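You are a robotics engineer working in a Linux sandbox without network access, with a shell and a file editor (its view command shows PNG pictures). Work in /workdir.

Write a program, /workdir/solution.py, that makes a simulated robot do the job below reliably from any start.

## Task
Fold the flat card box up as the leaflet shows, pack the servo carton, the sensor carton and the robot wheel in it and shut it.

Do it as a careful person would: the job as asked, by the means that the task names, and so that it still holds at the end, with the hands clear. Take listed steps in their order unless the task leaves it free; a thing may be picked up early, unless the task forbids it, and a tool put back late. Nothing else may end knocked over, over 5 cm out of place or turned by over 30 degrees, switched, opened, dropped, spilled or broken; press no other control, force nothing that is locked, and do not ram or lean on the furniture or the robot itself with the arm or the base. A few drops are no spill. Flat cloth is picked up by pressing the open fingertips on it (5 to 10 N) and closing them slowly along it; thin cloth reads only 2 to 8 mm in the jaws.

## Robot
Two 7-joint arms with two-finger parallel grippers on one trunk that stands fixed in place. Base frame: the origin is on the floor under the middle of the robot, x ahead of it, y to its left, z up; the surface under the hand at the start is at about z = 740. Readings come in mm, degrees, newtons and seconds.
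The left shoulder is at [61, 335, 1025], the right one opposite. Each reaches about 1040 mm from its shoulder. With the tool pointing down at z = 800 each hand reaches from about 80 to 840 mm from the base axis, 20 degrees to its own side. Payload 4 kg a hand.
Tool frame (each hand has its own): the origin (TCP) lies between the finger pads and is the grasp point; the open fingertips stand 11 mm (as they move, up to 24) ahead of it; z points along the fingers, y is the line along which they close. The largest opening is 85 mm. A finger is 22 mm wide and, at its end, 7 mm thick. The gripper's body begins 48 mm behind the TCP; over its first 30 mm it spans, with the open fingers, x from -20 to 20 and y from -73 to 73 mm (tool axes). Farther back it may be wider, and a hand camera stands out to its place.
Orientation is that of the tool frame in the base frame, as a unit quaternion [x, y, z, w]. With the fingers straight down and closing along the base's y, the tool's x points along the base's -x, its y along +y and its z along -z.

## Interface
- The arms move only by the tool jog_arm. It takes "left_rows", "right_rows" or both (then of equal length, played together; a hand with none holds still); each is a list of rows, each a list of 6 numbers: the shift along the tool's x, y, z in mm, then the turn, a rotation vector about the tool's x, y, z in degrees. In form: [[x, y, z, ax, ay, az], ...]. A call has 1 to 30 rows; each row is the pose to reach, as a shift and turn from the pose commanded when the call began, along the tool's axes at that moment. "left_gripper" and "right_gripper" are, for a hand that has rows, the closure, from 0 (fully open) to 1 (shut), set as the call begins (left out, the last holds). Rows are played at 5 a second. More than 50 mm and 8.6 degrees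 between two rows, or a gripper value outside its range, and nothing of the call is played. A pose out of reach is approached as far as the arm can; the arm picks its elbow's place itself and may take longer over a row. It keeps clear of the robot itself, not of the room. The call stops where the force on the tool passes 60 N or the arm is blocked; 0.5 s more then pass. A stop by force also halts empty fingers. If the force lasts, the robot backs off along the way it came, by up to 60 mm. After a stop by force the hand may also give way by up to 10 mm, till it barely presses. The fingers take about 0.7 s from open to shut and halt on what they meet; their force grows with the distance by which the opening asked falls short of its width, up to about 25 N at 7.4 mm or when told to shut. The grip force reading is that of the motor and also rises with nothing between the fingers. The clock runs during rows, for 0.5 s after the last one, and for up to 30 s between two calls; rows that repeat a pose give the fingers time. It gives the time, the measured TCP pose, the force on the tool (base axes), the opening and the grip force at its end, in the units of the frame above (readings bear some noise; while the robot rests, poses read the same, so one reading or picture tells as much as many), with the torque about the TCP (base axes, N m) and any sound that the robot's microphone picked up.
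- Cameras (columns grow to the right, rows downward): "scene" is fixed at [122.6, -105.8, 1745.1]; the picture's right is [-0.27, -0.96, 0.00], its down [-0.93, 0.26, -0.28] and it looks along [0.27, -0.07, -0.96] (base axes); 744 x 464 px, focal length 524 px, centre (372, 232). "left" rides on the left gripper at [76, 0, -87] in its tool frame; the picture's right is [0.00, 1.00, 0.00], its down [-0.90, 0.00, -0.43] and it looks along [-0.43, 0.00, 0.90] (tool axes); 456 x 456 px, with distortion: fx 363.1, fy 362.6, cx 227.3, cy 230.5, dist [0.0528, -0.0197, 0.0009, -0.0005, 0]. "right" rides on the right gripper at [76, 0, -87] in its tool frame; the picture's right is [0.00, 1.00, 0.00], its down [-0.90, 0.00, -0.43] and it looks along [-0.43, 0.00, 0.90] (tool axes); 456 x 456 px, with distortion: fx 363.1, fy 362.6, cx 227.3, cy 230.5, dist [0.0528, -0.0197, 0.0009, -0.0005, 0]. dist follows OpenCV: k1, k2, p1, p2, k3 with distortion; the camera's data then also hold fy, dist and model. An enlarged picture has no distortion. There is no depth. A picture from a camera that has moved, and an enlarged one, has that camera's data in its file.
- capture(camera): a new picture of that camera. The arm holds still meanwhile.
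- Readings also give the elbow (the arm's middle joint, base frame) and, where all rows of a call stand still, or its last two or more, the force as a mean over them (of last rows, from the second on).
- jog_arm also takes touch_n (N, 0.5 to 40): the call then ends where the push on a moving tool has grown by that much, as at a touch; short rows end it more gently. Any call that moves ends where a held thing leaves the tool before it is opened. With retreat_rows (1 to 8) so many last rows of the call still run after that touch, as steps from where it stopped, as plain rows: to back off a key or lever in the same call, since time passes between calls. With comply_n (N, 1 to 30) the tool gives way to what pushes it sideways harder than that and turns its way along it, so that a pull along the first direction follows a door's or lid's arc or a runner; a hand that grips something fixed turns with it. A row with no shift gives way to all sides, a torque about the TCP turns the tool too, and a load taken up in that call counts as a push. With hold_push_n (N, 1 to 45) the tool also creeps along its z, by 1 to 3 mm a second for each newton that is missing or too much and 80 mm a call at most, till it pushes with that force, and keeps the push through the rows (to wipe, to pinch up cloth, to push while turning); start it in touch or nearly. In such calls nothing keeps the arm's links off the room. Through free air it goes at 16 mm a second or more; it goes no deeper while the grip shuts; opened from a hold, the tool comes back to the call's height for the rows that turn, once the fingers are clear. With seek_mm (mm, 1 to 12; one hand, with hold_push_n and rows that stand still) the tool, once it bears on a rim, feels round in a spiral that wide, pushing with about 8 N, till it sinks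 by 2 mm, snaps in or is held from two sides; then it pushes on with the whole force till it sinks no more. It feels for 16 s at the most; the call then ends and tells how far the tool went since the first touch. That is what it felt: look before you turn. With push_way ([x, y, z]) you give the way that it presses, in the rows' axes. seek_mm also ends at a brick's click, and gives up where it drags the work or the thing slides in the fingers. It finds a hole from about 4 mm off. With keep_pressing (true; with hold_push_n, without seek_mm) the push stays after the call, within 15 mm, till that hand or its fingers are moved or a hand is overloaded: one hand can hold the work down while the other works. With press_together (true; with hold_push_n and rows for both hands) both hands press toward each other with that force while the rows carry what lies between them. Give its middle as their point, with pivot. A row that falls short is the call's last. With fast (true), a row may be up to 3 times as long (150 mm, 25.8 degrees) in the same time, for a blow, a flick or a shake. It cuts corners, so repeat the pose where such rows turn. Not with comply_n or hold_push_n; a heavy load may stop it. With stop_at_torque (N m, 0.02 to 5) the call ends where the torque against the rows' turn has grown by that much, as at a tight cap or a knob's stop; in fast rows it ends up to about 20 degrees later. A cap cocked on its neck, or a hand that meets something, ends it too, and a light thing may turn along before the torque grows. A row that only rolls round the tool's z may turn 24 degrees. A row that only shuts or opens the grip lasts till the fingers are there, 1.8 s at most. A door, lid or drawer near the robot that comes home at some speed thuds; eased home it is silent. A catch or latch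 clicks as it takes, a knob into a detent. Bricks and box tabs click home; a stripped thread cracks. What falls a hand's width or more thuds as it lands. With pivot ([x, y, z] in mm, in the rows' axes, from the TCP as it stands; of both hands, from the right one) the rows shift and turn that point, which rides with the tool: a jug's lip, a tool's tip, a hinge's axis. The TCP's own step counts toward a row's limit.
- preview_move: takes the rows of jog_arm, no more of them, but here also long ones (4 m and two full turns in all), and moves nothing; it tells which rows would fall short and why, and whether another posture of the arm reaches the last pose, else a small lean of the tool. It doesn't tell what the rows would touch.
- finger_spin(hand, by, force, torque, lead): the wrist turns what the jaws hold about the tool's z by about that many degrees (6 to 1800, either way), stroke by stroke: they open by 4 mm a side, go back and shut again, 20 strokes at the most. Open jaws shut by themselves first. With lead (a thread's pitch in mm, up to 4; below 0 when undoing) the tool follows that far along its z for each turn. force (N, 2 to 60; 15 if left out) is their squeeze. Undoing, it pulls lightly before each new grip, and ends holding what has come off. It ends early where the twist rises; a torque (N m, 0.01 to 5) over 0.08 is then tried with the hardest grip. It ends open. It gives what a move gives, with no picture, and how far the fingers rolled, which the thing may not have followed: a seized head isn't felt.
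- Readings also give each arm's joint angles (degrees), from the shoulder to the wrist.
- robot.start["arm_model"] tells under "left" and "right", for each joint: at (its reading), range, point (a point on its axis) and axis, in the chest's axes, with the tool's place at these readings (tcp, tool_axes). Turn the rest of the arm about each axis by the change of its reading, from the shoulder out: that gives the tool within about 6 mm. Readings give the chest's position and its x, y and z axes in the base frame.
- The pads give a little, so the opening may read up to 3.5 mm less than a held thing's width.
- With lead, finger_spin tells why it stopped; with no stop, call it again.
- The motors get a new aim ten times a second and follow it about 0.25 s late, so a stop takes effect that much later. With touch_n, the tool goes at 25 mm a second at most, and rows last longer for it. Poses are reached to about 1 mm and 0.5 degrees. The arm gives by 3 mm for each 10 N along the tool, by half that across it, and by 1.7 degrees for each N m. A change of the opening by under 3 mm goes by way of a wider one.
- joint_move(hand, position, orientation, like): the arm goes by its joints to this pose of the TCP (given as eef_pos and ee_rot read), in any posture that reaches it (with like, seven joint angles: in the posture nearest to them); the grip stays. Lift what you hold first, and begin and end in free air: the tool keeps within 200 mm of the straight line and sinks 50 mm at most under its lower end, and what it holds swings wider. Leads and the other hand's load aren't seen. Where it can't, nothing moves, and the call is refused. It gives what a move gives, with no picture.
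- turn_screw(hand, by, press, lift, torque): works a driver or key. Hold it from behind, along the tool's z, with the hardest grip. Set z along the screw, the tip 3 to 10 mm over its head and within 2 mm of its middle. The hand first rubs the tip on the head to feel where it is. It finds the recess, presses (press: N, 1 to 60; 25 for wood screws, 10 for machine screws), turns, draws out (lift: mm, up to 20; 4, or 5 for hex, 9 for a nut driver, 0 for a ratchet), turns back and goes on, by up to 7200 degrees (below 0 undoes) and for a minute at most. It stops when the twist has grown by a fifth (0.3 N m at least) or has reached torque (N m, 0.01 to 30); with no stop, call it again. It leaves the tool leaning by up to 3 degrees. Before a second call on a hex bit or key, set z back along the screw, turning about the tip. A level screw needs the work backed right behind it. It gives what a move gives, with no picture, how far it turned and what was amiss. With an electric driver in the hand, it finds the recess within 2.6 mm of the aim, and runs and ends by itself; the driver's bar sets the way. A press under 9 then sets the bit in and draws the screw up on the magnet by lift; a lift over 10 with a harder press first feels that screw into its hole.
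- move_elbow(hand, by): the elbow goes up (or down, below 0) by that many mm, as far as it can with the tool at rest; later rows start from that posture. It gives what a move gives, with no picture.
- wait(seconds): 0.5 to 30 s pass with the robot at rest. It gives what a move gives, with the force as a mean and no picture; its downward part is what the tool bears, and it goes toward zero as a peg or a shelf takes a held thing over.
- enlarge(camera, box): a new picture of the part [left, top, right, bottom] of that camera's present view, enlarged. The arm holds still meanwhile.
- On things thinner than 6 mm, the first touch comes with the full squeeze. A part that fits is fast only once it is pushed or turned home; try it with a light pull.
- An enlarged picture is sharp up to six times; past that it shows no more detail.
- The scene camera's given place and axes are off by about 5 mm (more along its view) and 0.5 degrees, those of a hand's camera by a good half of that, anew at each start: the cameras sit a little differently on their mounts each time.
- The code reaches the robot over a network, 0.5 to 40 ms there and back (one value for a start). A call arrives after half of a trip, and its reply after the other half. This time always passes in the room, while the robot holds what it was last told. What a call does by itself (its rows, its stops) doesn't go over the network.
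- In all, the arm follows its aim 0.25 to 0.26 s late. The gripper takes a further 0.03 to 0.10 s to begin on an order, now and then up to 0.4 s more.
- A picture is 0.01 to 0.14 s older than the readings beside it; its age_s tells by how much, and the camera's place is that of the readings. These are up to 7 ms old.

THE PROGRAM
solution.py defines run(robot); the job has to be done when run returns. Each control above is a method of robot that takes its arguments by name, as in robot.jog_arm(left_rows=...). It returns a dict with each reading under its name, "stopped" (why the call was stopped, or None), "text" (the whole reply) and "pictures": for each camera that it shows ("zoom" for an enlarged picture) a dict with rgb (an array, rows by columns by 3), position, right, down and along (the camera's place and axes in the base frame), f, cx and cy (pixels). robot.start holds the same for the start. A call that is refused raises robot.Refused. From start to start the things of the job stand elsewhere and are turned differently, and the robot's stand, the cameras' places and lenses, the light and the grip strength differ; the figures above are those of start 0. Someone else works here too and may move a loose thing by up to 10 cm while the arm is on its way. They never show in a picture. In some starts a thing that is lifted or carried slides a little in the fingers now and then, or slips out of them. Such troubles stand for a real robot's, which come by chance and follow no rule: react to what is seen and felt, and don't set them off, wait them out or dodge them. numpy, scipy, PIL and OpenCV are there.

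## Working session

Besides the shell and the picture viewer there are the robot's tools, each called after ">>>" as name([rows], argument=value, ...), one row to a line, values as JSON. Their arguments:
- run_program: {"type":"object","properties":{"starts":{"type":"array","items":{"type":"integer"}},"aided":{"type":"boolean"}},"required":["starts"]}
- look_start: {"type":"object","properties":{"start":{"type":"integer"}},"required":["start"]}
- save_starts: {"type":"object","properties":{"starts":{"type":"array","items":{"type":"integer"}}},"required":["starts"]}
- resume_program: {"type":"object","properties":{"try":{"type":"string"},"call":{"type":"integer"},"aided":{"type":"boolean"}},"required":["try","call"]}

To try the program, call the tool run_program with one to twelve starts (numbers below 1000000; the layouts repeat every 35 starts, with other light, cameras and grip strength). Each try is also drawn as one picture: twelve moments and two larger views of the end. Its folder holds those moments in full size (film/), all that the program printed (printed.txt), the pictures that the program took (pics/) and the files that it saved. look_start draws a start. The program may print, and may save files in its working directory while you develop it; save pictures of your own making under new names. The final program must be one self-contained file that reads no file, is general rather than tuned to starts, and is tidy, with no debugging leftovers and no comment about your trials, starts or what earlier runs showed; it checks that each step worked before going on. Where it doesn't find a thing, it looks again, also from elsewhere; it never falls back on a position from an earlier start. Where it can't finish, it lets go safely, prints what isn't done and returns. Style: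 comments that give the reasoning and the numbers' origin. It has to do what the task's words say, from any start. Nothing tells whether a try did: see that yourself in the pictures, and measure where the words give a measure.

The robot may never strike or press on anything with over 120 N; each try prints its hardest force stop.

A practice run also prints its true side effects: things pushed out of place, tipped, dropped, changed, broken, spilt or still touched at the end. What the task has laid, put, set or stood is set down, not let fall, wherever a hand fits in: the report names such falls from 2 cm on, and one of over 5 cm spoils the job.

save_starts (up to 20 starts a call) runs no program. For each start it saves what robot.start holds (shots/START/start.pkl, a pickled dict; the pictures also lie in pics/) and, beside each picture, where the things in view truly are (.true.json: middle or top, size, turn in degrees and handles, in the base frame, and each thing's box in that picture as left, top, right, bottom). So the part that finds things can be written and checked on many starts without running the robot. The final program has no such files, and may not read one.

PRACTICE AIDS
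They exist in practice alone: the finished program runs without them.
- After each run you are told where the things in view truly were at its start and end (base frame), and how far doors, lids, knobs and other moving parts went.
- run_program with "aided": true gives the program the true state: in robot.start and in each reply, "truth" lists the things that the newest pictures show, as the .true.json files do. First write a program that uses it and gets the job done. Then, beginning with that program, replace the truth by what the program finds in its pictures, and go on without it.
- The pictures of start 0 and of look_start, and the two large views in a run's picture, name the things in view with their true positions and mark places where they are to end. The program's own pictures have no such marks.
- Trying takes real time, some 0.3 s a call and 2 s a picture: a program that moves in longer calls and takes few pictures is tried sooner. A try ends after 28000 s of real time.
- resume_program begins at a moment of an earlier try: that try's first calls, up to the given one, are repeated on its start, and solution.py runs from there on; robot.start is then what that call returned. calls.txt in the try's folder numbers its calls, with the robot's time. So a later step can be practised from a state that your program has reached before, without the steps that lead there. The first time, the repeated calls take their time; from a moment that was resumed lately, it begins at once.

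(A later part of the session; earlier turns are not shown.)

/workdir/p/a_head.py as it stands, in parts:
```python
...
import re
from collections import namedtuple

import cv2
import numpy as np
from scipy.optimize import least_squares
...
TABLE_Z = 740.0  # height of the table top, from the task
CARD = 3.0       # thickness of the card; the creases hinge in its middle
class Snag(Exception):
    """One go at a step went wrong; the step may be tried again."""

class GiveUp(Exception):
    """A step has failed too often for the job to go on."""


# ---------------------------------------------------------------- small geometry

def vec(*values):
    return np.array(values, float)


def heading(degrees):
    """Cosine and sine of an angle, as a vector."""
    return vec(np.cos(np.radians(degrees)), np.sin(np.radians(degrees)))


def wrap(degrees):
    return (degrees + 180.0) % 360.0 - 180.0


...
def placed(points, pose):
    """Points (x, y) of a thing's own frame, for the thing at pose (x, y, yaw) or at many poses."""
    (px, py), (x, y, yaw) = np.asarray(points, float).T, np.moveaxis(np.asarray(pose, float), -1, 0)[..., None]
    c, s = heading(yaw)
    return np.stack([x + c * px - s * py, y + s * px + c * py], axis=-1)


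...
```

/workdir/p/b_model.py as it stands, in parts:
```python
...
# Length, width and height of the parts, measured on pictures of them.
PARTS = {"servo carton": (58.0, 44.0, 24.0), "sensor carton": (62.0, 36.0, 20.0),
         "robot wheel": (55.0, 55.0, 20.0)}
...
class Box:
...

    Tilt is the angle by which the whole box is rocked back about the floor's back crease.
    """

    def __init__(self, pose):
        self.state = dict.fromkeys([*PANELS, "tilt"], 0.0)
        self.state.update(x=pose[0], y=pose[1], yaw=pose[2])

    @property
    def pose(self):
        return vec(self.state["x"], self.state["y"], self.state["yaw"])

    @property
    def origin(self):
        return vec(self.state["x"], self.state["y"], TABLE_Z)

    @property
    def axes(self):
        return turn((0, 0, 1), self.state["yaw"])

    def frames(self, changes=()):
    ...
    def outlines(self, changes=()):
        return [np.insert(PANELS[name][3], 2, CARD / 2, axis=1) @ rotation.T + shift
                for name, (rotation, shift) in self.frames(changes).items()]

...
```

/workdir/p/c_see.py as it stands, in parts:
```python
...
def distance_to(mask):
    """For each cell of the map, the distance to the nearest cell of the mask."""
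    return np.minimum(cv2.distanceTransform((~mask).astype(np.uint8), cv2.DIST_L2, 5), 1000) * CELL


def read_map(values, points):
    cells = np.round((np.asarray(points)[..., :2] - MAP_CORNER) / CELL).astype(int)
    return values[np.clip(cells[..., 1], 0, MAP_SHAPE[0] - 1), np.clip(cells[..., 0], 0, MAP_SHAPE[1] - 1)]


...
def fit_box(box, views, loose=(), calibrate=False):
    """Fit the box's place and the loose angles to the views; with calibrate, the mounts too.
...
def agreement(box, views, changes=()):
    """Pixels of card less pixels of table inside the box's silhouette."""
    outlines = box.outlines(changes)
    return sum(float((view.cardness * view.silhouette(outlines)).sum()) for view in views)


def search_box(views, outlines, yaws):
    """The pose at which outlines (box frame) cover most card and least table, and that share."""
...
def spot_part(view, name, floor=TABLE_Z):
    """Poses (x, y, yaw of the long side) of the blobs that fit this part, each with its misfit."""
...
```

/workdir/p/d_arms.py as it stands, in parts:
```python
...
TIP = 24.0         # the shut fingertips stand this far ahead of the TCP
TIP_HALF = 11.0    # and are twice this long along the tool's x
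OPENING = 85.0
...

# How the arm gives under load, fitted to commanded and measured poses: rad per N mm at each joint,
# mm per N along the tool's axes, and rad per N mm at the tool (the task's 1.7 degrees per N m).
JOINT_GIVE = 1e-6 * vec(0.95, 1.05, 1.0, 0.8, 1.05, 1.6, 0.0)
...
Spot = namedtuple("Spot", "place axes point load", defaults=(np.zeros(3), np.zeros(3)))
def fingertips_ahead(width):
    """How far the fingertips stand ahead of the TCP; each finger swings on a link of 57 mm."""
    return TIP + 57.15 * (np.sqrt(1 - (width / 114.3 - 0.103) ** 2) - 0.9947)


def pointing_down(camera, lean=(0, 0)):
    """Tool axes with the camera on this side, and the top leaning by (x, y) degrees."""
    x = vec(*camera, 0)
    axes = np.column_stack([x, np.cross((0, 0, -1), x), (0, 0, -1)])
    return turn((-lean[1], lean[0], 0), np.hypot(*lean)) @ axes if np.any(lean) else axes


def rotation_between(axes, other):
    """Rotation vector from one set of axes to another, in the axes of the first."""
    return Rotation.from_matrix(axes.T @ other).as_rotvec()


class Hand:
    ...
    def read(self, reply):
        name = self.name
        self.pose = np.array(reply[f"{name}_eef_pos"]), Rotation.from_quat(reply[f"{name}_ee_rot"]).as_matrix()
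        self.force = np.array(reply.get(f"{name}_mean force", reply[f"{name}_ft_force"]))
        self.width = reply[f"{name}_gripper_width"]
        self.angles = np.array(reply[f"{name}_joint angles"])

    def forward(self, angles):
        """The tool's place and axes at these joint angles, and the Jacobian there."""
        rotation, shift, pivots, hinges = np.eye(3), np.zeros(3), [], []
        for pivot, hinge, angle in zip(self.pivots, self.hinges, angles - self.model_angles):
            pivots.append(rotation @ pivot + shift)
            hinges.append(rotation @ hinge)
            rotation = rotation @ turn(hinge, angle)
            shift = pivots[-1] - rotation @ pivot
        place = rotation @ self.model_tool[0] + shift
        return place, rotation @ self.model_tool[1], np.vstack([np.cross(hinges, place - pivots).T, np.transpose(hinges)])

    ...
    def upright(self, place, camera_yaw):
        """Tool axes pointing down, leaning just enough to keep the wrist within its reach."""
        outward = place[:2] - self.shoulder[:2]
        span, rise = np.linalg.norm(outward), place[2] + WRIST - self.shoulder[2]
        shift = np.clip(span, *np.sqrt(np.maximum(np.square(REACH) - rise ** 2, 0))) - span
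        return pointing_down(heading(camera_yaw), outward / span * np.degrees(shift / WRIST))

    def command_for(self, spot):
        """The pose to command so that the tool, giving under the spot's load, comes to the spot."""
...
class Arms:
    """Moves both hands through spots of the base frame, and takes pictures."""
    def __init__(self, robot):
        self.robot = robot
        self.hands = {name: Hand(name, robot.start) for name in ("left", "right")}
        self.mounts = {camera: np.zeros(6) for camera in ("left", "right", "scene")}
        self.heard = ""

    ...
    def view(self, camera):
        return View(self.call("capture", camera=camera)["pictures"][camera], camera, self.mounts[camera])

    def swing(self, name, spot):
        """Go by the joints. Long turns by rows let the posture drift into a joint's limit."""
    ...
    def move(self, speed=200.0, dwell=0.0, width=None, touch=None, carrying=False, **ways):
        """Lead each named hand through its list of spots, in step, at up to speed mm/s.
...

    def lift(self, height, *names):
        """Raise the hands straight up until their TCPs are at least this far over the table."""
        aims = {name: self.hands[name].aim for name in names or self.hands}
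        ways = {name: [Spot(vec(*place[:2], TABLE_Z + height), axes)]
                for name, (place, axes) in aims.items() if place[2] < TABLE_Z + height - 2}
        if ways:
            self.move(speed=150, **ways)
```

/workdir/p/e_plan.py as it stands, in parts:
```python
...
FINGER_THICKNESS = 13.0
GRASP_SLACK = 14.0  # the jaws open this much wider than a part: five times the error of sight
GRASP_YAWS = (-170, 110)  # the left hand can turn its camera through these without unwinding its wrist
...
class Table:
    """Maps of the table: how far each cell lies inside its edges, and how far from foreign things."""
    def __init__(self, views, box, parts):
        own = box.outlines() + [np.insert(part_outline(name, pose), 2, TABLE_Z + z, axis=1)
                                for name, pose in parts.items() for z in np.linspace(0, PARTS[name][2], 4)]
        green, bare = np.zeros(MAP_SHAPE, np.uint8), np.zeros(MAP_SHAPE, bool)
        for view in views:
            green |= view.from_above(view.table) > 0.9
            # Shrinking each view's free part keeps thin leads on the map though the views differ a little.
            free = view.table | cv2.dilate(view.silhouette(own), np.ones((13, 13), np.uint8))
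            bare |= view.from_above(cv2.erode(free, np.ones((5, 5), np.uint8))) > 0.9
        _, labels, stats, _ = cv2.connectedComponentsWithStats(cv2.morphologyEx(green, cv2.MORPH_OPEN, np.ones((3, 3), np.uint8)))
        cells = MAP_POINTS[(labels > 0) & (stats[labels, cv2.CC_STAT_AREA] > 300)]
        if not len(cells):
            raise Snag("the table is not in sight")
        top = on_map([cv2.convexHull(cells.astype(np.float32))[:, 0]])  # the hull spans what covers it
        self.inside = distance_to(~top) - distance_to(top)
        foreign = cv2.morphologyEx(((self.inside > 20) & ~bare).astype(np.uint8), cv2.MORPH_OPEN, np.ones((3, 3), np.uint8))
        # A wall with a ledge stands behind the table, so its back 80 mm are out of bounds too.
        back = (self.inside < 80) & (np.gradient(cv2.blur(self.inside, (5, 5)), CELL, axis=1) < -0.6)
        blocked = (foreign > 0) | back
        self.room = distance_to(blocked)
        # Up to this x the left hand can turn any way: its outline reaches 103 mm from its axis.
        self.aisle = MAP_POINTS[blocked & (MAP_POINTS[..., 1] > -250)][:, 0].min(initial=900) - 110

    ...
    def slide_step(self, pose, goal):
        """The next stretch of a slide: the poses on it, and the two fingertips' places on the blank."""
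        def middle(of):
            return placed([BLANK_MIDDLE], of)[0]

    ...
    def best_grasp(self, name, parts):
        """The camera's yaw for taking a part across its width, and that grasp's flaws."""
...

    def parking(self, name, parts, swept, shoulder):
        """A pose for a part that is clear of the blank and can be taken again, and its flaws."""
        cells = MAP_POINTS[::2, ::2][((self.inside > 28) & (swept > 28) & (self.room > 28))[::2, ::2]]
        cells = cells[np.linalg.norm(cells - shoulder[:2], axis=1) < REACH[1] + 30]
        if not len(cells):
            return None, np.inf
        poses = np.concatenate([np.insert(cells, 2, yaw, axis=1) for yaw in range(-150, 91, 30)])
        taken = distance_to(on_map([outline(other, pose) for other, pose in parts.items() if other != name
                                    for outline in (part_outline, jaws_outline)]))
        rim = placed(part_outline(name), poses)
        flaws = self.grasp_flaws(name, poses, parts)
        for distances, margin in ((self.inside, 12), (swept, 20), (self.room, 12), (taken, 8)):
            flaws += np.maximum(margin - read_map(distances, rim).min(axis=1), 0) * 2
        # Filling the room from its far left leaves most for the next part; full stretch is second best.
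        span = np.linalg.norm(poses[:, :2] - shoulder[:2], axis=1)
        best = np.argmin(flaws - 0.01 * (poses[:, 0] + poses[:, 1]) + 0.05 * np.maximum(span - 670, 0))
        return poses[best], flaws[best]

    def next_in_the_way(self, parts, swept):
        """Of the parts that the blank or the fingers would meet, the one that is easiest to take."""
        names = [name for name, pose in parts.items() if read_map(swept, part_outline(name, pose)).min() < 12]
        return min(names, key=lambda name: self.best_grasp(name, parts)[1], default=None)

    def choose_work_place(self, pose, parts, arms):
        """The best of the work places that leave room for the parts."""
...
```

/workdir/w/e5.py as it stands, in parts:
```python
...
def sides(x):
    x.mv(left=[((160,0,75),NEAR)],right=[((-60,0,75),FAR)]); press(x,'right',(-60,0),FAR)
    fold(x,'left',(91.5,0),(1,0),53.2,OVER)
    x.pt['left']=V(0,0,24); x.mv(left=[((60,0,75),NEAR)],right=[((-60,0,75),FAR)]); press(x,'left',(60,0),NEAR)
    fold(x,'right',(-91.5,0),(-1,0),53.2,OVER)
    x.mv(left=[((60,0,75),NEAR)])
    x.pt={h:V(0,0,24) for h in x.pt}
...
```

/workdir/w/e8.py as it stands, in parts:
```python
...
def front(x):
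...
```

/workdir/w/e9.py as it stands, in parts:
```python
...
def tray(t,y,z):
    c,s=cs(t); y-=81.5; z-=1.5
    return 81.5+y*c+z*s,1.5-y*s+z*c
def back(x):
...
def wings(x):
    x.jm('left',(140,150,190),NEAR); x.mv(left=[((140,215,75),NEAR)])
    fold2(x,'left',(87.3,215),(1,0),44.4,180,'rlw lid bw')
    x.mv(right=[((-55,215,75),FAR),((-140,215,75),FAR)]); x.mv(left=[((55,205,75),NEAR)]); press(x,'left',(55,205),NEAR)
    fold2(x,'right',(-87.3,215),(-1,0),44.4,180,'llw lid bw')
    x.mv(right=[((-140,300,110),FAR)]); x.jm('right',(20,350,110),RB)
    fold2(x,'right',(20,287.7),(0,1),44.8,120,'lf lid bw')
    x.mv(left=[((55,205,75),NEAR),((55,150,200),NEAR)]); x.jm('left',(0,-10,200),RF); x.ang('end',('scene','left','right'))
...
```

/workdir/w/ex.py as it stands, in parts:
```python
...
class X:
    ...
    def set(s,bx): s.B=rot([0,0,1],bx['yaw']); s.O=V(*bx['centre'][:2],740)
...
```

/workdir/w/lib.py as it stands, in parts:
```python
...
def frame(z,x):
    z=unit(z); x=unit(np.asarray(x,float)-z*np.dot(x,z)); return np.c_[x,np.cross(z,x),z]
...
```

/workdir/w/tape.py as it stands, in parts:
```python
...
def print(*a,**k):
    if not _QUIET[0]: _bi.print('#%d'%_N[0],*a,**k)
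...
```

```bash
cd /workdir; df -h . | tail -1; du -sh runs; 
cat > p/f_scene.py <<'EOF'
# ---------------------------------------------------------------- keeping track of things

LOOK_HEIGHT = 254.0      # TCP over the table: clear of the open box, and half the blank fills a picture
LOOKOUT_HEIGHT = 410.0   # from here two pictures cover the table's width
# (hand, x, y, yaw of its camera). Each camera looks from two sides, which shows its mount's error.
LOOKOUTS = [("right", 330, -300, 180), ("left", 330, 150, 180), ("right", 450, -350, -90), ("left", 450, 130, 90)]
MORE_LOOKOUTS = [("left", 480, 150, 0), ("left", 420, 100, -90), ("left", 400, 0, 180)]
GOOD_FIT = 0.6     # least share of the box's border that a fit must explain
PART_MISFIT = 4.5  # a part's blob fits within 3.5 mm, other things of its colour are off by 6 or more


class Scene:
    """What is known of the table, the box and the parts, and the looks that keep it up to date."""

    def __init__(self, arms):
        self.arms = arms
        self.box = self.table = None
        self.parts = {}

    def look_from(self, name, x, y, yaw):
        self.arms.swing(name, Spot(vec(x, y, TABLE_Z + LOOKOUT_HEIGHT), pointing_down(heading(yaw))))
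        self.arms.stay(name, width=OPENING)
        return self.arms.view(name)

    def survey(self):
        """Find the blank and the parts, and map the table."""
        views = [self.look_from(*lookout) for lookout in LOOKOUTS]
        for lookout in [None] + MORE_LOOKOUTS:
            if lookout:
                views.append(self.look_from(*lookout))
            self.box = Box(search_box(views, FLAT_BLANK, range(-180, 180, 3))[0])
            if fit_box(self.box, views, calibrate=True) > GOOD_FIT and self.note_parts(views) == set(PARTS):
                self.table = Table(views, self.box, self.parts)
                return
        raise Snag("the blank or a part is not in sight")

    def note_parts(self, views):
        """Take up the poses of the parts that these views show, and give their names."""
        seen = set()
        for name in PARTS:
            spots = [spot for view in views for spot in spot_part(view, name)]
            pose, misfit = min(spots, key=lambda spot: spot[1], default=(None, np.inf))
            if misfit < PART_MISFIT:
                self.parts[name] = pose
                seen.add(name)
        return seen

    def search_part(self, name):
        for lookout in LOOKOUTS[1::2] + MORE_LOOKOUTS:
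            if name in self.note_parts([self.look_from(*lookout)]):
                return
        raise Snag(f"the {name} is not in sight")

    def look(self, *goals):
        """Measure the box's place, and the creases named in goals, from where the hands are.

        Each goal is a set of angles that has just been worked toward; how far it has come is
        judged first, since a fit only finds what is near its start.
        """
        box, views = self.box, [self.arms.view(name) for name in self.arms.hands]
        known = dict(box.state)

        def measure():
            for goal in goals:
                stages = {share: {name: known[name] + share * (angle - known[name]) for name, angle in goal.items()}
                          for share in np.linspace(1, 0, 11)}
                # Card hidden against card shows no difference; a little weight then favours the goal.
                box.state.update(stages[max(stages, key=lambda share: agreement(box, views, stages[share]) + 150 * share)])
            return fit_box(box, views, list(dict.fromkeys(name for goal in goals for name in goal))) > GOOD_FIT

        def search():
            box.state.update(known, x=0, y=0, yaw=0)
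            pose, _ = search_box(views, [outline[:, :2] for outline in box.outlines()], known["yaw"] + np.arange(-60, 61, 3))
            box.state.update(zip(("x", "y", "yaw"), pose))
            return measure()

        if not (measure() or search()):
            views += [self.look_from(*lookout) for lookout in LOOKOUTS]
            if not search():
                box.state.update(known)
                raise Snag("the box is not in sight")
        self.note_parts(views)
        return views


EOF
cat > p/g_carry.py <<'EOF'
# ---------------------------------------------------------------- carrying the parts

HOVER = 140.0       # TCP height for the last look at a part; the picture then spans over 10 cm round it
GRIP_HEIGHT = 29.0  # TCP over what a part lies on: the fingertips stay 7 mm above that
CARRY_CLEARANCE = 35.0  # a part is carried just over the others, so a slip is only a short fall
# Places on the box's floor. The wings come down at x = +-80 and the flap at y = -68, and there has
# to be room for a finger on both sides of each part.
SLOTS = {"servo carton": (-34, -30), "sensor carton": (38, -28), WHEEL: (0, 38)}


class Carrier:
    """The left hand's work with the parts. A grasp is a pose (x, y, yaw of the hand's camera)."""

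    def __init__(self, scene):
        self.scene, self.arms, self.hand = scene, scene.arms, scene.arms["left"]

    def at(self, grasp, height):
        place = vec(grasp[0], grasp[1], TABLE_Z + height)
        return Spot(place, self.hand.upright(place, grasp[2]))

    def here(self):
        place, axes = self.hand.aim
        return vec(*place[:2], np.degrees(np.arctan2(axes[1, 0], axes[0, 0])))

    def in_aisle(self, grasp):
        """The hand comes to things beside the leaflet straight from the front, and leaves so too."""
        return vec(min(grasp[0], self.scene.table.aisle), *grasp[1:])

    def withdraw(self):
        self.arms.move(left=[self.at(self.here(), max(HOVER, self.hand.aim[0][2] - TABLE_Z)),
                             self.at(self.in_aisle(self.here()), LOOK_HEIGHT)])

    def sees(self, name):
        self.arms.stay("left", width=OPENING)
        return name in self.scene.note_parts([self.arms.view("left")])

    def holds(self, name):
        return abs(self.hand.width - PARTS[name][1]) < 5  # the pads give by up to 3.5 mm

    def planned_grasp(self, name):
        return vec(*self.scene.parts[name][:2], self.scene.table.best_grasp(name, self.scene.parts)[0])

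    def approach(self, name):
        """Come over a part and see it there, since it may have been moved; gives the grasp."""
        for _ in range(3):
            grasp = self.planned_grasp(name)
            self.withdraw()
            self.arms.swing("left", self.at(self.in_aisle(grasp), LOOK_HEIGHT))
            self.arms.move(width=OPENING, left=[self.at(grasp, HOVER)])
            if not self.sees(name):
                self.withdraw()
                self.scene.search_part(name)
                continue
            x, y, yaw = self.scene.parts[name]
            twist = 0 if name == WHEEL else wrap(2 * (yaw - grasp[2])) / 2
            if np.hypot(x - grasp[0], y - grasp[1]) < 20 and abs(twist) < 15:
                return vec(x, y, grasp[2] + twist)
        raise Snag(f"the {name} is not where it was seen")

    def take(self, name, grasp):
        self.arms.move(width=PARTS[name][1] + GRASP_SLACK, left=[self.at(grasp, GRIP_HEIGHT + 40)])
        if self.arms.move(touch=4, left=[self.at(grasp, GRIP_HEIGHT)]):
            raise Snag(f"the fingers met something beside the {name}")
        self.arms.stay("left", width=0, dwell=0.8)
        if not self.holds(name):
            raise Snag(f"the fingers missed the {name}")

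    def carry(self, name, start, goal):
        corners = [start, self.in_aisle(start), self.in_aisle(goal), goal]
        route = np.concatenate([np.linspace(a, b, int(np.ceil(np.linalg.norm((b - a) * (1, 1, 5)) / 30)) + 1)[1:]
                                for a, b in zip(corners, corners[1:])])
        route = np.vstack([start, route])
        # Within 90 mm of raised card the part goes 14 mm over it, which allows for some sliding.
        edges = self.scene.box.edges()[:, 0]
        near = np.linalg.norm(route[:, None, :2] - edges[:, :2], axis=2) < 90
        clearance = np.maximum(np.where(near, edges[:, 2] - TABLE_Z + 14, 0).max(axis=1), CARRY_CLEARANCE)
        self.arms.move(speed=160, carrying=True, left=[self.at(grasp, GRIP_HEIGHT + z) for grasp, z in zip(route, clearance)])
        if not self.holds(name):
            raise Snag(f"the {name} has slipped out")

    def set_down(self, name, grasp):
        self.arms.move(touch=3, carrying=True, left=[self.at(grasp, GRIP_HEIGHT - 6)])
        if self.hand.pose[0][2] > TABLE_Z + GRIP_HEIGHT + 18:
            raise Snag(f"the {name} has met something on its way down")

    def bring(self, name, choose_goal):
        """Take a part and set it down at choose_goal(grasp); if that fails, put it back."""
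        try:
            grasp = self.approach(name)
            goal = choose_goal(grasp)
            self.take(name, grasp)
            try:
                self.carry(name, grasp, goal)
                self.set_down(name, goal)
            except Snag:
                if self.holds(name):
                    self.carry(name, vec(*self.here()[:2], goal[2] + wrap(self.here()[2] - goal[2])), grasp)
                    self.set_down(name, grasp)
                raise
        finally:
            self.arms.stay("left", width=PARTS[name][1] + 10, dwell=0.4)
            self.arms.move(speed=120, left=[self.at(self.here(), HOVER)])
            seen = self.sees(name)
            self.withdraw()
        if not seen or np.linalg.norm(self.scene.parts[name][:2] - goal[:2]) > 12:
            raise Snag(f"the {name} does not lie where it should")

    def park(self, name, swept):
        def choose_goal(grasp):
            goal, _ = self.scene.table.parking(name, self.scene.parts, swept, self.hand.shoulder, grasp[2])
            if goal is None:
                raise Snag(f"there is no room for the {name}")
            return goal

        self.bring(name, choose_goal)

    def pack(self, name):
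        """The fingers close across the box, so a carton's long side lies from front to back."""
        def choose_goal(grasp):
            yaws = wrap(self.scene.box.pose[2] + vec(90, -90))
            yaw = min(yaws, key=lambda yaw: abs(yaw - grasp[2]) + 360 * (yaw > GRASP_YAWS[1]))
            return vec(*placed([SLOTS[name]], self.scene.box.pose)[0], yaw)

        self.bring(name, choose_goal)


EOF
cat > p/h_fold.py <<'EOF'
# ---------------------------------------------------------------- folding

NEAR, FAR, FRONT, BACK = vec(1, 0), vec(-1, 0), vec(0, -1), vec(0, 1)
HOME = {"left": (0, -100), "right": (0, 230)}  # each camera sees its half of the box from here
ABOVE = 80.0        # fingertip height that clears upright walls
ON_CARD = 2.2       # what a fingertip pressed on the card reads
WALL_TOP = WALL + CARD
# The card has a friction of 0.35 on the table, so this hold bears the push of a prying finger.
HOLD_FORCE = 35.0
# A crease yields to 4.3 N at the panel's edge; a finger's friction of 0.57 needs 8 N for that.
PRY_FORCE = 12.0
SLIDE_FORCE = 18.0


class Folder:
    """Both hands' work on the box. Places are in the box frame."""

    def __init__(self, scene):
        self.scene, self.arms = scene, scene.arms

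    @property
    def box(self):
        return self.scene.box

    # ---- ways to move

    def tip(self, x, y, z, camera, lean=0.0, edge=0, load=(0, 0, 0)):
        """The shut fingertip at a place, the camera on one side, the hand leaning to that side.

        edge +1 steers the tip's edge on the camera's side and -1 the other one, not its middle.
        """
        axes = self.box.axes
        return Spot(self.box.origin + axes @ (x, y, z), axes @ pointing_down(camera, camera * lean),
                    vec(edge * TIP_HALF, 0, TIP), axes @ load)

    def lead(self, name, *spots, **options):
        self.arms.move(**options, **{name: spots})

    def stand_by(self, left=FRONT, right=BACK):
        self.arms.hover(left=self.tip(*HOME["left"], LOOK_HEIGHT - TIP, left),
                        right=self.tip(*HOME["right"], LOOK_HEIGHT - TIP, right))

    @contextmanager
    def pinned(self, name, x, y, camera, lean=0.0, z=ON_CARD, force=HOLD_FORCE):
        """Hold the card down with one hand. It loads and unloads in place, so as not to drag it."""
        def at(height, load=0.0):
            return self.tip(x, y, height, camera, lean, edge=int(lean > 0), load=(0, 0, load))

        self.lead(name, at(z + 12))
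        try:
            self.lead(name, at(z), at(z, force), speed=35, dwell=0.4)
            if self.arms[name].force[2] < 0.6 * force:
                raise Snag(f"the {name} hand does not bear on the card")
            yield
        finally:
            self.lead(name, at(z), at(z + 8), speed=50)
            self.lead(name, at(max(ABOVE, z + 12)))

    def stroke(self, hinge, way):
        """Spots for a finger that works a panel from outside: (mm out from the crease, height)."""
        def at(out, z, lean=0.0, push=0.0):
            return self.tip(*(hinge + way * out), z, way, lean, edge=-1, load=(*(way * push), 0))
        return at

    def pry(self, name, hinge, way, length):
        """Raise a flat panel's edge by friction, so far that it stays off the table.

        Gives the crease's place as the finger has felt it.
        """
        at = self.stroke(hinge, way)
        self.lead(name, at(length + 5, ABOVE), at(length + 5, 8))
        self.lead(name, at(length + 5, 0), speed=25)
        for _ in range(3):
            spot = at(length, 0, push=PRY_FORCE)
            self.lead(name, spot, speed=25, dwell=0.4)
            hand, outward = self.arms[name], self.box.axes @ (*way, 0)
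            hinge = hinge + way * ((hand.pose[0] + hand.pose[1] @ spot.point - spot.place) @ outward)
            at = self.stroke(hinge, way)
            if hand.force @ outward > 0.75 * PRY_FORCE:
                break
        else:
            raise Snag("the finger does not find the card's edge")
        self.lead(name, *[at(*length * heading(angle), push=PRY_FORCE) for angle in (4, 10, 20, 30)],
                  at(*length * heading(40), push=PRY_FORCE - 3), speed=length / 5 + 5, dwell=0.4)
        self.lead(name, at(*length * heading(25)), at(length + 6, length / 5), speed=40)
        return hinge

    def bend(self, name, panel, hinge, way, length, over, dwell):
        """Fold a panel of the flat card up and on to the angle over, and let it spring back."""
        if self.box.state[panel] < 8:
            hinge = self.pry(name, hinge, way, length)
        else:
            self.lead(name, self.stroke(hinge, way)(length + 6, ABOVE))
        at = self.stroke(hinge, way)
        # The tip goes under the raised edge and pushes the panel upright with its face. Leaning
        # out by 10 degrees keeps the finger's thicker link off the card.
        self.lead(name, at(length + 6, 3), speed=60)
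        path = [at(length - 6, 3), *[at(*(length * heading(angle) - (6, 10)), lean) for angle, lean in ((25, 2), (35, 5), (45, 10))],
                at(0, 24, 10)]
        for angle in np.linspace(100, over, 7):  # then it presses on the panel 8 mm inside its edge
            c, s = heading(angle)
            path.append(at((length - 8) * c + 1.5 * s - 2, min(1.5 + (length - 8) * s - 1.5 * c, 24 + (angle - 90) / 3),
                           min(10, (180 - angle) / 3)))
        self.lead(name, *path, speed=28, dwell=dwell)  # a crease sets more while it is held
        self.lead(name, at(-15, 32, 10), at(30, 32, 10), at(30, ABOVE), speed=75)

    def work(self, action, slack, *goals):
        """Do a step of the leaflet and check it. The first crease of each goal is the one judged."""
        def pending():
            return [name for name, angle in (next(iter(goal.items())) for goal in goals)
                    if abs(self.box.state[name] - angle) > slack]

        if pending():
            try:
                action(pending())
            finally:
                self.stand_by()
                self.scene.look(*goals)
        if pending():
            raise Snag(", ".join(f"the {name} is at {self.box.state[name]:.0f} degrees" for name in pending()))

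    # ---- bringing the blank to its place

    def slide(self, poses, tips):
        """Drag the blank with two fingertips; they grip it better than the table does."""
        def spots(pose, z, load=0.0):
            places = [vec(*place, TABLE_Z + z) for place in placed(tips, pose)]
            return {name: Spot(place, self.arms[name].upright(place + (0, 0, TIP), yaw), vec(0, 0, TIP), vec(0, 0, load))
                    for name, yaw, place in zip(("left", "right"), (90, -90), places)}

        def through(*stops, **options):
            self.arms.move(**options, **{name: [stop[name] for stop in stops] for name in stops[0]})

        self.arms.hover(**spots(poses[0], LOOK_HEIGHT - TIP))
        self.scene.look()
        if np.linalg.norm(placed(tips, self.box.pose) - placed(tips, poses[0]), axis=1).max() > 12:
            return  # it has been moved; the way has to be planned anew
        through(spots(poses[0], 14), width=0)
        through(spots(poses[0], ON_CARD), spots(poses[0], ON_CARD, SLIDE_FORCE), speed=35, dwell=0.2)
        try:
            self.box.state.update(zip(("x", "y", "yaw"), poses[-1]))
            through(*[spots(pose, ON_CARD, SLIDE_FORCE) for pose in poses], speed=30, dwell=0.4)  # any faster and they skid
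            through(spots(poses[-1], ON_CARD), spots(poses[-1], 10), speed=25)
        finally:
            self.arms.hover(**spots(poses[-1], LOOK_HEIGHT - TIP))
            self.scene.look()

    def calibrate(self):
        """See the flat blank from two sides with each camera, which fixes it and the mounts to 1 mm."""
        self.stand_by()
        views = self.scene.look()
        self.stand_by(NEAR, FAR)
        if fit_box(self.box, views + [self.arms.view(name) for name in HOME], calibrate=True) < GOOD_FIT:
            raise Snag("the pictures of the blank do not agree")

    # ---- the leaflet's steps

    def fold_pair(self, pending, kind, crease, y, length, over):
        """Fold the sides or the wings. The other hand holds in line with the push, or the card spins."""
        self.stand_by(NEAR, FAR)
        for folder, holder, way, side in (("left", "right", NEAR, "near"), ("right", "left", FAR, "far")):
            if f"{side} {kind}" in pending:
                hold = way[0] * (30 - crease)
                self.arms.move(width=0, **{folder: [self.tip(way[0] * (crease + length + 16), y, 140, way)],
                                           holder: [self.tip(hold, y, 140, -way)]})
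                with self.pinned(holder, hold, y, -way):
                    self.bend(folder, f"{side} {kind}", vec(way[0] * crease, y), way, length, over, dwell=4)

    def fold_sides(self):
        # Bent to 165 degrees a side springs back to 90; its ears meet the floor and are bent outward.
        self.work(lambda pending: self.fold_pair(pending, "side", HALF_WIDTH, 0, WALL, 165), 20,
                  *[{f"{side} side": 90, f"{side} front ear": -35, f"{side} back ear": -35} for side in ("near", "far")])

    def sweep_ears(self, name, camera, pending):
        """Lead a finger round each ear's crease, 38 mm out, from outside it to 170 degrees."""
        for side, sx in (("near", 1), ("far", -1)):
            def at(angle, z=22.0):
                c, s = heading(angle)
                along, normal = vec(-sx * s, camera[1] * c), vec(sx * c, camera[1] * s)
                finger = CARD / 2 + FINGER_THICKNESS * abs(c) + TIP_HALF * abs(s)
                return self.tip(*(vec(sx * (HALF_WIDTH + CARD / 2), camera[1] * EAR_CREASE) + 38 * along + finger * normal), z, camera)

            if any(ear.startswith(side) for ear in pending):
                self.lead(name, at(-70, ABOVE), at(-70), speed=125)
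                self.lead(name, *map(at, range(-55, 171, 15)), speed=60, dwell=2)
                self.lead(name, *map(at, range(140, 59, -20)), at(60, ABOVE), speed=125)

    def fold_ears(self):
        def action(pending):
            self.stand_by()
            for end, folder, holder, camera, y, lean, force in (("back", "right", "left", BACK, -120, 15, 25),
                                                                ("front", "left", "right", FRONT, 60, 25, HOLD_FORCE)):
                ears = [ear for ear in pending if end in ear]
                if ears:
                    self.arms.move(width=0, **{folder: [self.tip(0, camera[1] * 140, 100, camera)],
                                               holder: [self.tip(0, y, 100, -camera, lean, edge=1)]})
                    with self.pinned(holder, 0, y, -camera, lean, force=force):
                        self.sweep_ears(folder, camera, ears)

        self.work(action, 30, *[{f"{side} {end} ear": 88, f"{side} side": 80} for side in ("near", "far") for end in ("front", "back")])

    @contextmanager
    def floor_pinned(self, left=FRONT):
        """The right hand holds the floor, leaning out of the way of the left one at the front."""
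        self.stand_by(left)
        self.lead("right", self.tip(0, 60, 100, BACK, 25, edge=1), width=0)
        with self.pinned("right", 0, 60, BACK, 25):
            yield

    def square_sides(self):
        """Bending the ears lets the sides sag, and then the ears' tops would jam the front wall."""
        def action(pending):
            with self.floor_pinned():
                for sx in (1 if side.startswith("near") else -1 for side in pending):
                    clear, pushed = (self.tip(sx * x, -45, 32, FRONT) for x in (126, 100))
                    self.lead("left", self.tip(sx * 126, -45, ABOVE, FRONT), clear, speed=150, width=0)
                    self.lead("left", pushed, speed=30, dwell=0.6)
                    self.lead("left", clear, self.tip(sx * 126, -45, ABOVE, FRONT), speed=75)

        self.work(action, 4, {"near side": 91}, {"far side": 91})

    def roll_front(self):
        """Raise the front wall and roll its top and the inner wall over the ears."""
        def action(_):
            hinge, length = vec(0, -HALF_DEPTH), FRONT_EDGE - HALF_DEPTH
            with self.floor_pinned():
                self.lead("left", self.stroke(hinge, FRONT)(length + 6, 120), width=0)
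                if self.box.state["front wall"] < 8:
                    hinge = self.pry("left", hinge, FRONT, length)
                at = self.stroke(hinge, FRONT)
                self.lead("left", at(length + 6, 5), speed=80)
                self.lead("left", at(length - 6, 5), *[at(*(length * heading(angle) - (5, 15)), lean) for angle, lean
                                                       in ((20, 2), (30, 5), (45, 10), (60, 10), (75, 10))], at(0, 93, 5), speed=40)
                # This path stays on the inner wall as it swings down, until the tabs meet the floor.
                self.lead("left", *[at(*point) for point in ((-15, 91), (-32, 86), (-42, 76), (-48, 66), (-52, 56), (-54, 46),
                                                             (-54, 36), (-50, 26), (-51, 16), (-47, 6), (-42, 6))], speed=22, dwell=1.5)
                self.lead("left", at(-46, 20), at(-42, 110), speed=50)

        self.work(action, 15, {"front wall": 52, "wall top": 57, "inner wall": 35})

    def lock_front(self):
        """Pinch the inner wall against the front wall, then press the tabs down into their slots."""
        def jaws(width, *points, **options):
            """Lead the outer finger's pad through (y, z, lean toward the front)."""
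            self.lead("left", *[self.tip(0, y, z, FAR)._replace(axes=self.box.axes @ pointing_down(FAR, FRONT * lean),
                                                                point=vec(0, -width / 2, fingertips_ahead(width)))
                                for y, z, lean in points], width=width, **options)

        def action(_):
            self.arms.heard = ""
            with self.floor_pinned(FAR):
                # The jaws straddle the roll, stand the front wall up, and turn upright as they come
                # down, so that the inner finger wipes the inner wall down to the floor.
                jaws(58, (-160, 90, 30), (-150, 50, 52), (-122, 36, 52), speed=150)
                try:
                    jaws(52, (-100, 40, 50), (-79, 42, 50), speed=30, dwell=0.2)
                    jaws(35, (-79, 45, 45), dwell=0.4)
                    jaws(35, (-79, 43, 20), (-79, 30, 17), (-79, 20, 10), (-80, 10, 4), (-81, 4, 0), speed=20, dwell=0.4)
                    jaws(0, (-72, 6, 0), speed=15, dwell=0.8)
                    jaws(0, (-78, 7, 0), speed=15, dwell=1.5)
                    if self.arms["left"].width > 13:  # three layers of card are 9 to 10 mm
                        raise Snag("the inner wall is not home")
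                finally:
                    self.arms.stay("left", width=min(self.arms["left"].width + 20, OPENING), dwell=0.6)
                    self.lead("left", self.tip(0, -78, 110, FAR), speed=100)
                for x in (0, 50, -50):
                    if x == 0 or self.arms.heard.count("click") < 2:
                        self.lead("left", self.tip(x, -75, ABOVE, FAR), width=0, dwell=0.4)
                        with self.pinned("left", x, -75, FAR, z=WALL_TOP - 1, force=22):
                            pass

        self.work(action, 8, {"front wall": 90, "wall top": 90, "inner wall": 90})

    def on_tray(self, tilt, y, z):
        """Where a point (y, z) of the tray is when that is rocked back by tilt."""
        c, s = heading(tilt)
        y, z = y - HALF_DEPTH, z - CARD / 2
        return HALF_DEPTH + y * c + z * s, CARD / 2 - y * s + z * c

    def raise_back(self):
        """Bend the back wall up against the tray. Pulling at the lid would bend the lid's own
        crease instead, so the wall is held flat and the tray is tipped up to it."""
        def at(tilt, out=0.0):
            return self.tip(0, *self.on_tray(tilt, -HALF_DEPTH - CARD / 2 - out, 22), FRONT, edge=-1)

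        def action(_):
            self.stand_by()
            start = self.box.state["tilt"]
            self.arms.move(width=0, left=[self.tip(0, -100, 160, FRONT)], right=[self.tip(0, 112, 100, BACK, 35, edge=1)])
            with self.pinned("right", 0, 112, BACK, 35):
                self.lead("left", at(start, 8))
                self.lead("left", at(start, -7), speed=25, dwell=0.2)  # the arm's give makes that about 7 N
                self.lead("left", *[at(tilt, -7) for tilt in (3, 8, 15, 22, 30, 40, 50, 60, 70, 80, 88, 92) if tilt > start],
                          speed=60, dwell=1.5)
                self.lead("left", *[at(tilt, -6) for tilt in (85, 75, 65, 55, 47)], at(47, 25), speed=75)

        self.work(action, 12, {"back wall": 32, "tilt": 32})

    def fold_wings(self):
        # Bent flat they rest at 98 degrees, leaning in far enough to pass inside the sides.
        self.work(lambda pending: self.fold_pair(pending, "wing", LID_HALF_WIDTH, 215, WING, 180), 12,
                  {"near wing": 98}, {"far wing": 98}, {"back wall": 32, "tilt": 32})

    def fold_flap(self):
        """The flap is left at about 70 degrees: its spring against the inner wall keeps the lid shut."""
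        def action(_):
            self.stand_by()
            self.arms.move(width=0, left=[self.tip(0, 180, 170, FRONT)], right=[self.tip(0, FLAP_CREASE + FLAP + 16, 170, BACK)])
            with self.pinned("left", 0, 180, FRONT):
                self.bend("right", "flap", vec(0, FLAP_CREASE), BACK, FLAP, 120, dwell=3)

        self.work(action, 15, {"flap": 69}, {"back wall": 32, "tilt": 32})

    def lower_tray(self):
        """Rock the box onto its floor again, which lifts the lid off the table."""
        def action(_):
            self.stand_by()
            tilts = np.linspace(self.box.state["tilt"], 0, 5)
            path = [self.tip(0, *self.on_tray(tilt, -80, WALL_TOP + 1), FRONT) for tilt in tilts]
            self.lead("left", path[0]._replace(place=path[0].place + (0, 0, 30)), width=0)
            self.lead("left", *path, speed=50, dwell=0.6)

        self.work(action, 5, {"tilt": 0, "back wall": 30})

    def shut_lid(self):
        def on_lid(opening, radius):
            """The right fingertip on the lid, when that is open by so many degrees."""
            c, s = heading(opening)
            return self.tip(0, HALF_DEPTH - radius * c + 1.5 * s, WALL + 1.5 + radius * s + 1.5 * c, BACK, 25, edge=-1)

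        def behind(angle, radius, offset):
            """The same fingertip behind the back wall and the lid, while they swing up as one."""
            return self.tip(0, *((HALF_DEPTH, 1.5) + radius * heading(angle) + offset), BACK, 25, edge=-1)

        def tucker(y, z):
            return self.tip(0, y, z, FRONT, 15, edge=-1)

        def action(_):
            self.stand_by()
            start = self.box.state["back wall"] - 4
            self.arms.move(width=0, left=[self.tip(0, -78, 90, FRONT, 40, edge=1)],
                           right=[self.tip(0, 300, 220, BACK, 25, edge=-1), behind(start, 207, (14, -14))])
            # The left hand holds the front wall until the flap comes near it.
            with self.pinned("left", 0, -78, FRONT, 40, z=WALL_TOP - 1, force=25):
                self.lead("right", *[behind(angle, 207, (-9, -14)) for angle in (26, 35, 45, 55, 65) if angle > start], speed=75)
                self.lead("right", *[behind(*point, (1.5, 0)) for point in ((72, 175), (80, 155), (90, 135))], speed=60)
                self.lead("right", *[on_lid(*point) for point in ((75, 75), (60, 65), (48, 55), (35, 48))], speed=40)
            self.lead("left", self.tip(0, -135, 100, FRONT, 40, edge=1), speed=100)
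            # With the lid 20 degrees open it pushes the flap in past the inner wall, and goes down with it.
            self.arms.move(speed=40, left=[tucker(-110, 105)], right=[on_lid(20, 45)])
            self.lead("left", tucker(-80, 97), tucker(-70, 88), tucker(-63, 84), speed=30, dwell=0.2)
            self.arms.move(speed=20, dwell=0.2, left=[tucker(-68, 64)], right=[on_lid(9, 45)])
            self.lead("left", tucker(-85, 70), tucker(-90, 120), speed=60)
            self.arms.move(speed=40, left=[self.tip(0, -72, 110, FRONT)], right=[on_lid(0, 45)])
            # The tip spans the lid's end and the wall's top, so the lid stops flush with that.
            self.lead("left", self.tip(0, -72, WALL_TOP, FRONT), self.tip(0, -72, WALL_TOP, FRONT, load=(0, 0, 12)), speed=30, dwell=6)
            self.arms.move(speed=50, left=[self.tip(0, -72, 90, FRONT)], right=[on_lid(40, 50)])

        self.work(action, 8, {"lid": 90, "back wall": 90, "flap": 88})


EOF
cat > p/i_run.py <<'EOF'
# ---------------------------------------------------------------- the job

GOES = 4  # at each step


def place_blank(scene, carrier, folder):
    """Bring the blank to where it can be folded, and the parts out of its way."""
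    table = scene.table
    goal = table.choose_work_place(scene.box.pose, scene.parts, scene.arms)
    for _ in range(18):  # a half turn takes five slides, and each part may have to move
        pose = scene.box.pose
        swept = table.swept(pose, goal)
        name = table.next_in_the_way(scene.parts, swept)
        if name:
            carrier.park(name, swept)
        elif np.linalg.norm(pose[:2] - goal[:2]) > 8 or abs(wrap(pose[2] - goal[2])) > 3:
            folder.slide(*table.slide_step(pose, goal))
        else:
            folder.calibrate()
            if np.linalg.norm(scene.box.pose[:2] - goal[:2]) < 15:
                return
    raise Snag("the blank does not come to its place")


def persist(what, step):
    """Try a step until it works; gives False if it never does."""
    for _ in range(GOES):
        try:
            step()
            return True
        except Snag as snag:
            print(f"Trying to {what}: {snag}.")
    return False


def run(robot):
    arms = Arms(robot)
    scene = Scene(arms)
    carrier, folder = Carrier(scene), Folder(scene)
    steps = [("find the blank and the parts", scene.survey),
             ("place the blank", partial(place_blank, scene, carrier, folder)),
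             ("fold the sides up", folder.fold_sides),
             ("fold the ears in", folder.fold_ears),
             ("square the sides", folder.square_sides),
             ("roll the front wall over", folder.roll_front),
             ("lock the inner wall", folder.lock_front),
             ("raise the back wall", folder.raise_back),
             ("fold the wings in", folder.fold_wings),
             ("fold the flap in", folder.fold_flap),
             ("set the tray on its floor", folder.lower_tray),
             *[(f"pack the {name}", partial(carrier.pack, name)) for name in PARTS],
             ("shut the lid", folder.shut_lid)]
    while steps and persist(*steps[0]):
        steps.pop(0)
    persist("take the hands away", partial(arms.lift, HOVER))
    print("Not done: " + "; ".join(what for what, _ in steps) + "." if steps else "The box is folded, packed and shut.")
EOF
python3 - <<'EOF'
import re
def sub(f,a,b,n=1):
    s=open(f).read(); assert s.count(a)>=1,(f,a); open(f,'w').write(s.replace(a,b) if n==0 else s.replace(a,b,n))
sub('p/a_head.py','from collections import namedtuple\n','from collections import namedtuple\nfrom contextlib import contextmanager\nfrom functools import partial\n')
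sub('p/a_head.py','''class GiveUp(Exception):
    """A step has failed too often for the job to go on."""


''','')
sub('p/d_arms.py','for camera in ("left", "right", "scene")}','for camera in self.hands}')
sub('p/d_arms.py','''    def lift(self, height, *names):
        """Raise the hands straight up until their TCPs are at least this far over the table."""
        aims = {name: self.hands[name].aim for name in names or self.hands}
''','''    def stay(self, name, width, dwell=0.2):
        self.move(width=width, dwell=dwell, **{name: [Spot(*self.hands[name].aim)]})

    def lift(self, height):
        """Raise the hands straight up until their TCPs are at least this far over the table."""
        aims = {name: hand.aim for name, hand in self.hands.items()}
''')
sub('p/d_arms.py','''            self.move(speed=150, **ways)
''','''            self.move(speed=150, **ways)

    def hover(self, **spots):
        """Take both hands, open, to spots well over the table: up, across in step, then round."""
        goals = {name: self.hands[name].command_for(spot) for name, spot in spots.items()}
        away = [name for name, (place, axes) in goals.items() if np.linalg.norm(place - self.hands[name].aim[0]) > 15
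                or np.linalg.norm(rotation_between(axes, self.hands[name].aim[1])) > 0.1]
        self.lift(HOVER + 30)
        ways = {}
        for name, (place, _) in goals.items():
            hand = self.hands[name]
            ways[name] = [Spot(place, hand.upright(place, hand.camera_yaw)) if name in away else Spot(*hand.aim)]
        self.move(width=OPENING, **ways)
        for name in away:
            self.swing(name, spots[name])
''')
sub('p/d_arms.py','''    def forward(self, angles):''','''    @property
    def camera_yaw(self):
        return np.degrees(np.arctan2(self.aim[1][1, 0], self.aim[1][0, 0]))

    def forward(self, angles):''')
sub('p/g_carry.py','''        place, axes = self.hand.aim
        return vec(*place[:2], np.degrees(np.arctan2(axes[1, 0], axes[0, 0])))''','''        return vec(*self.hand.aim[0][:2], self.hand.camera_yaw)''')
sub('p/g_carry.py','''HOVER = 140.0       # TCP height for the last look at a part; the picture then spans over 10 cm round it
''','')
sub('p/d_arms.py','''
# How the arm gives''','''HOVER = 140.0      # TCP height for the last look at a part; the picture then spans 10 cm round it

# How the arm gives''')
sub('p/e_plan.py','def parking(self, name, parts, swept, shoulder):','def parking(self, name, parts, swept, shoulder, yaw=0.0):')
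sub('p/e_plan.py','''np.insert(cells, 2, yaw, axis=1) for yaw in range(-150, 91, 30)''','''np.insert(cells, 2, angle, axis=1) for angle in range(-150, 91, 30)''')
sub('p/e_plan.py','''        # Filling the room from its far left leaves most for the next part; full stretch is second best.
        span = np.linalg.norm(poses[:, :2] - shoulder[:2], axis=1)
        best = np.argmin(flaws - 0.01 * (poses[:, 0] + poses[:, 1]) + 0.05 * np.maximum(span - 670, 0))
''','''        # Filling the room from its far left leaves most for the next part. The table's very edge,
        # the arm's full stretch and a long turn from the grasp's yaw are second best.
        span = np.linalg.norm(poses[:, :2] - shoulder[:2], axis=1)
        best = np.argmin(flaws - 0.01 * (poses[:, 0] + poses[:, 1]) + 0.05 * np.maximum(span - 670, 0)
                         + 0.04 * np.maximum(65 - read_map(self.inside, poses), 0) + 0.003 * abs(poses[:, 2] - yaw))
''')
sub('p/e_plan.py','''        self.room = distance_to(blocked)
''','''        self.room = distance_to(blocked | (np.linalg.norm(MAP_POINTS, axis=2) < 60))  # with the robot's own column
''')
EOF
tail -c 200 p/e_plan.py | cat -A | tail -4
```

```text
/dev/vda        252G  2.6G   79G   4% /
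1.1G	runs
                break$
        return min(options, key=lambda option: option[0])[1]$
$
$
```

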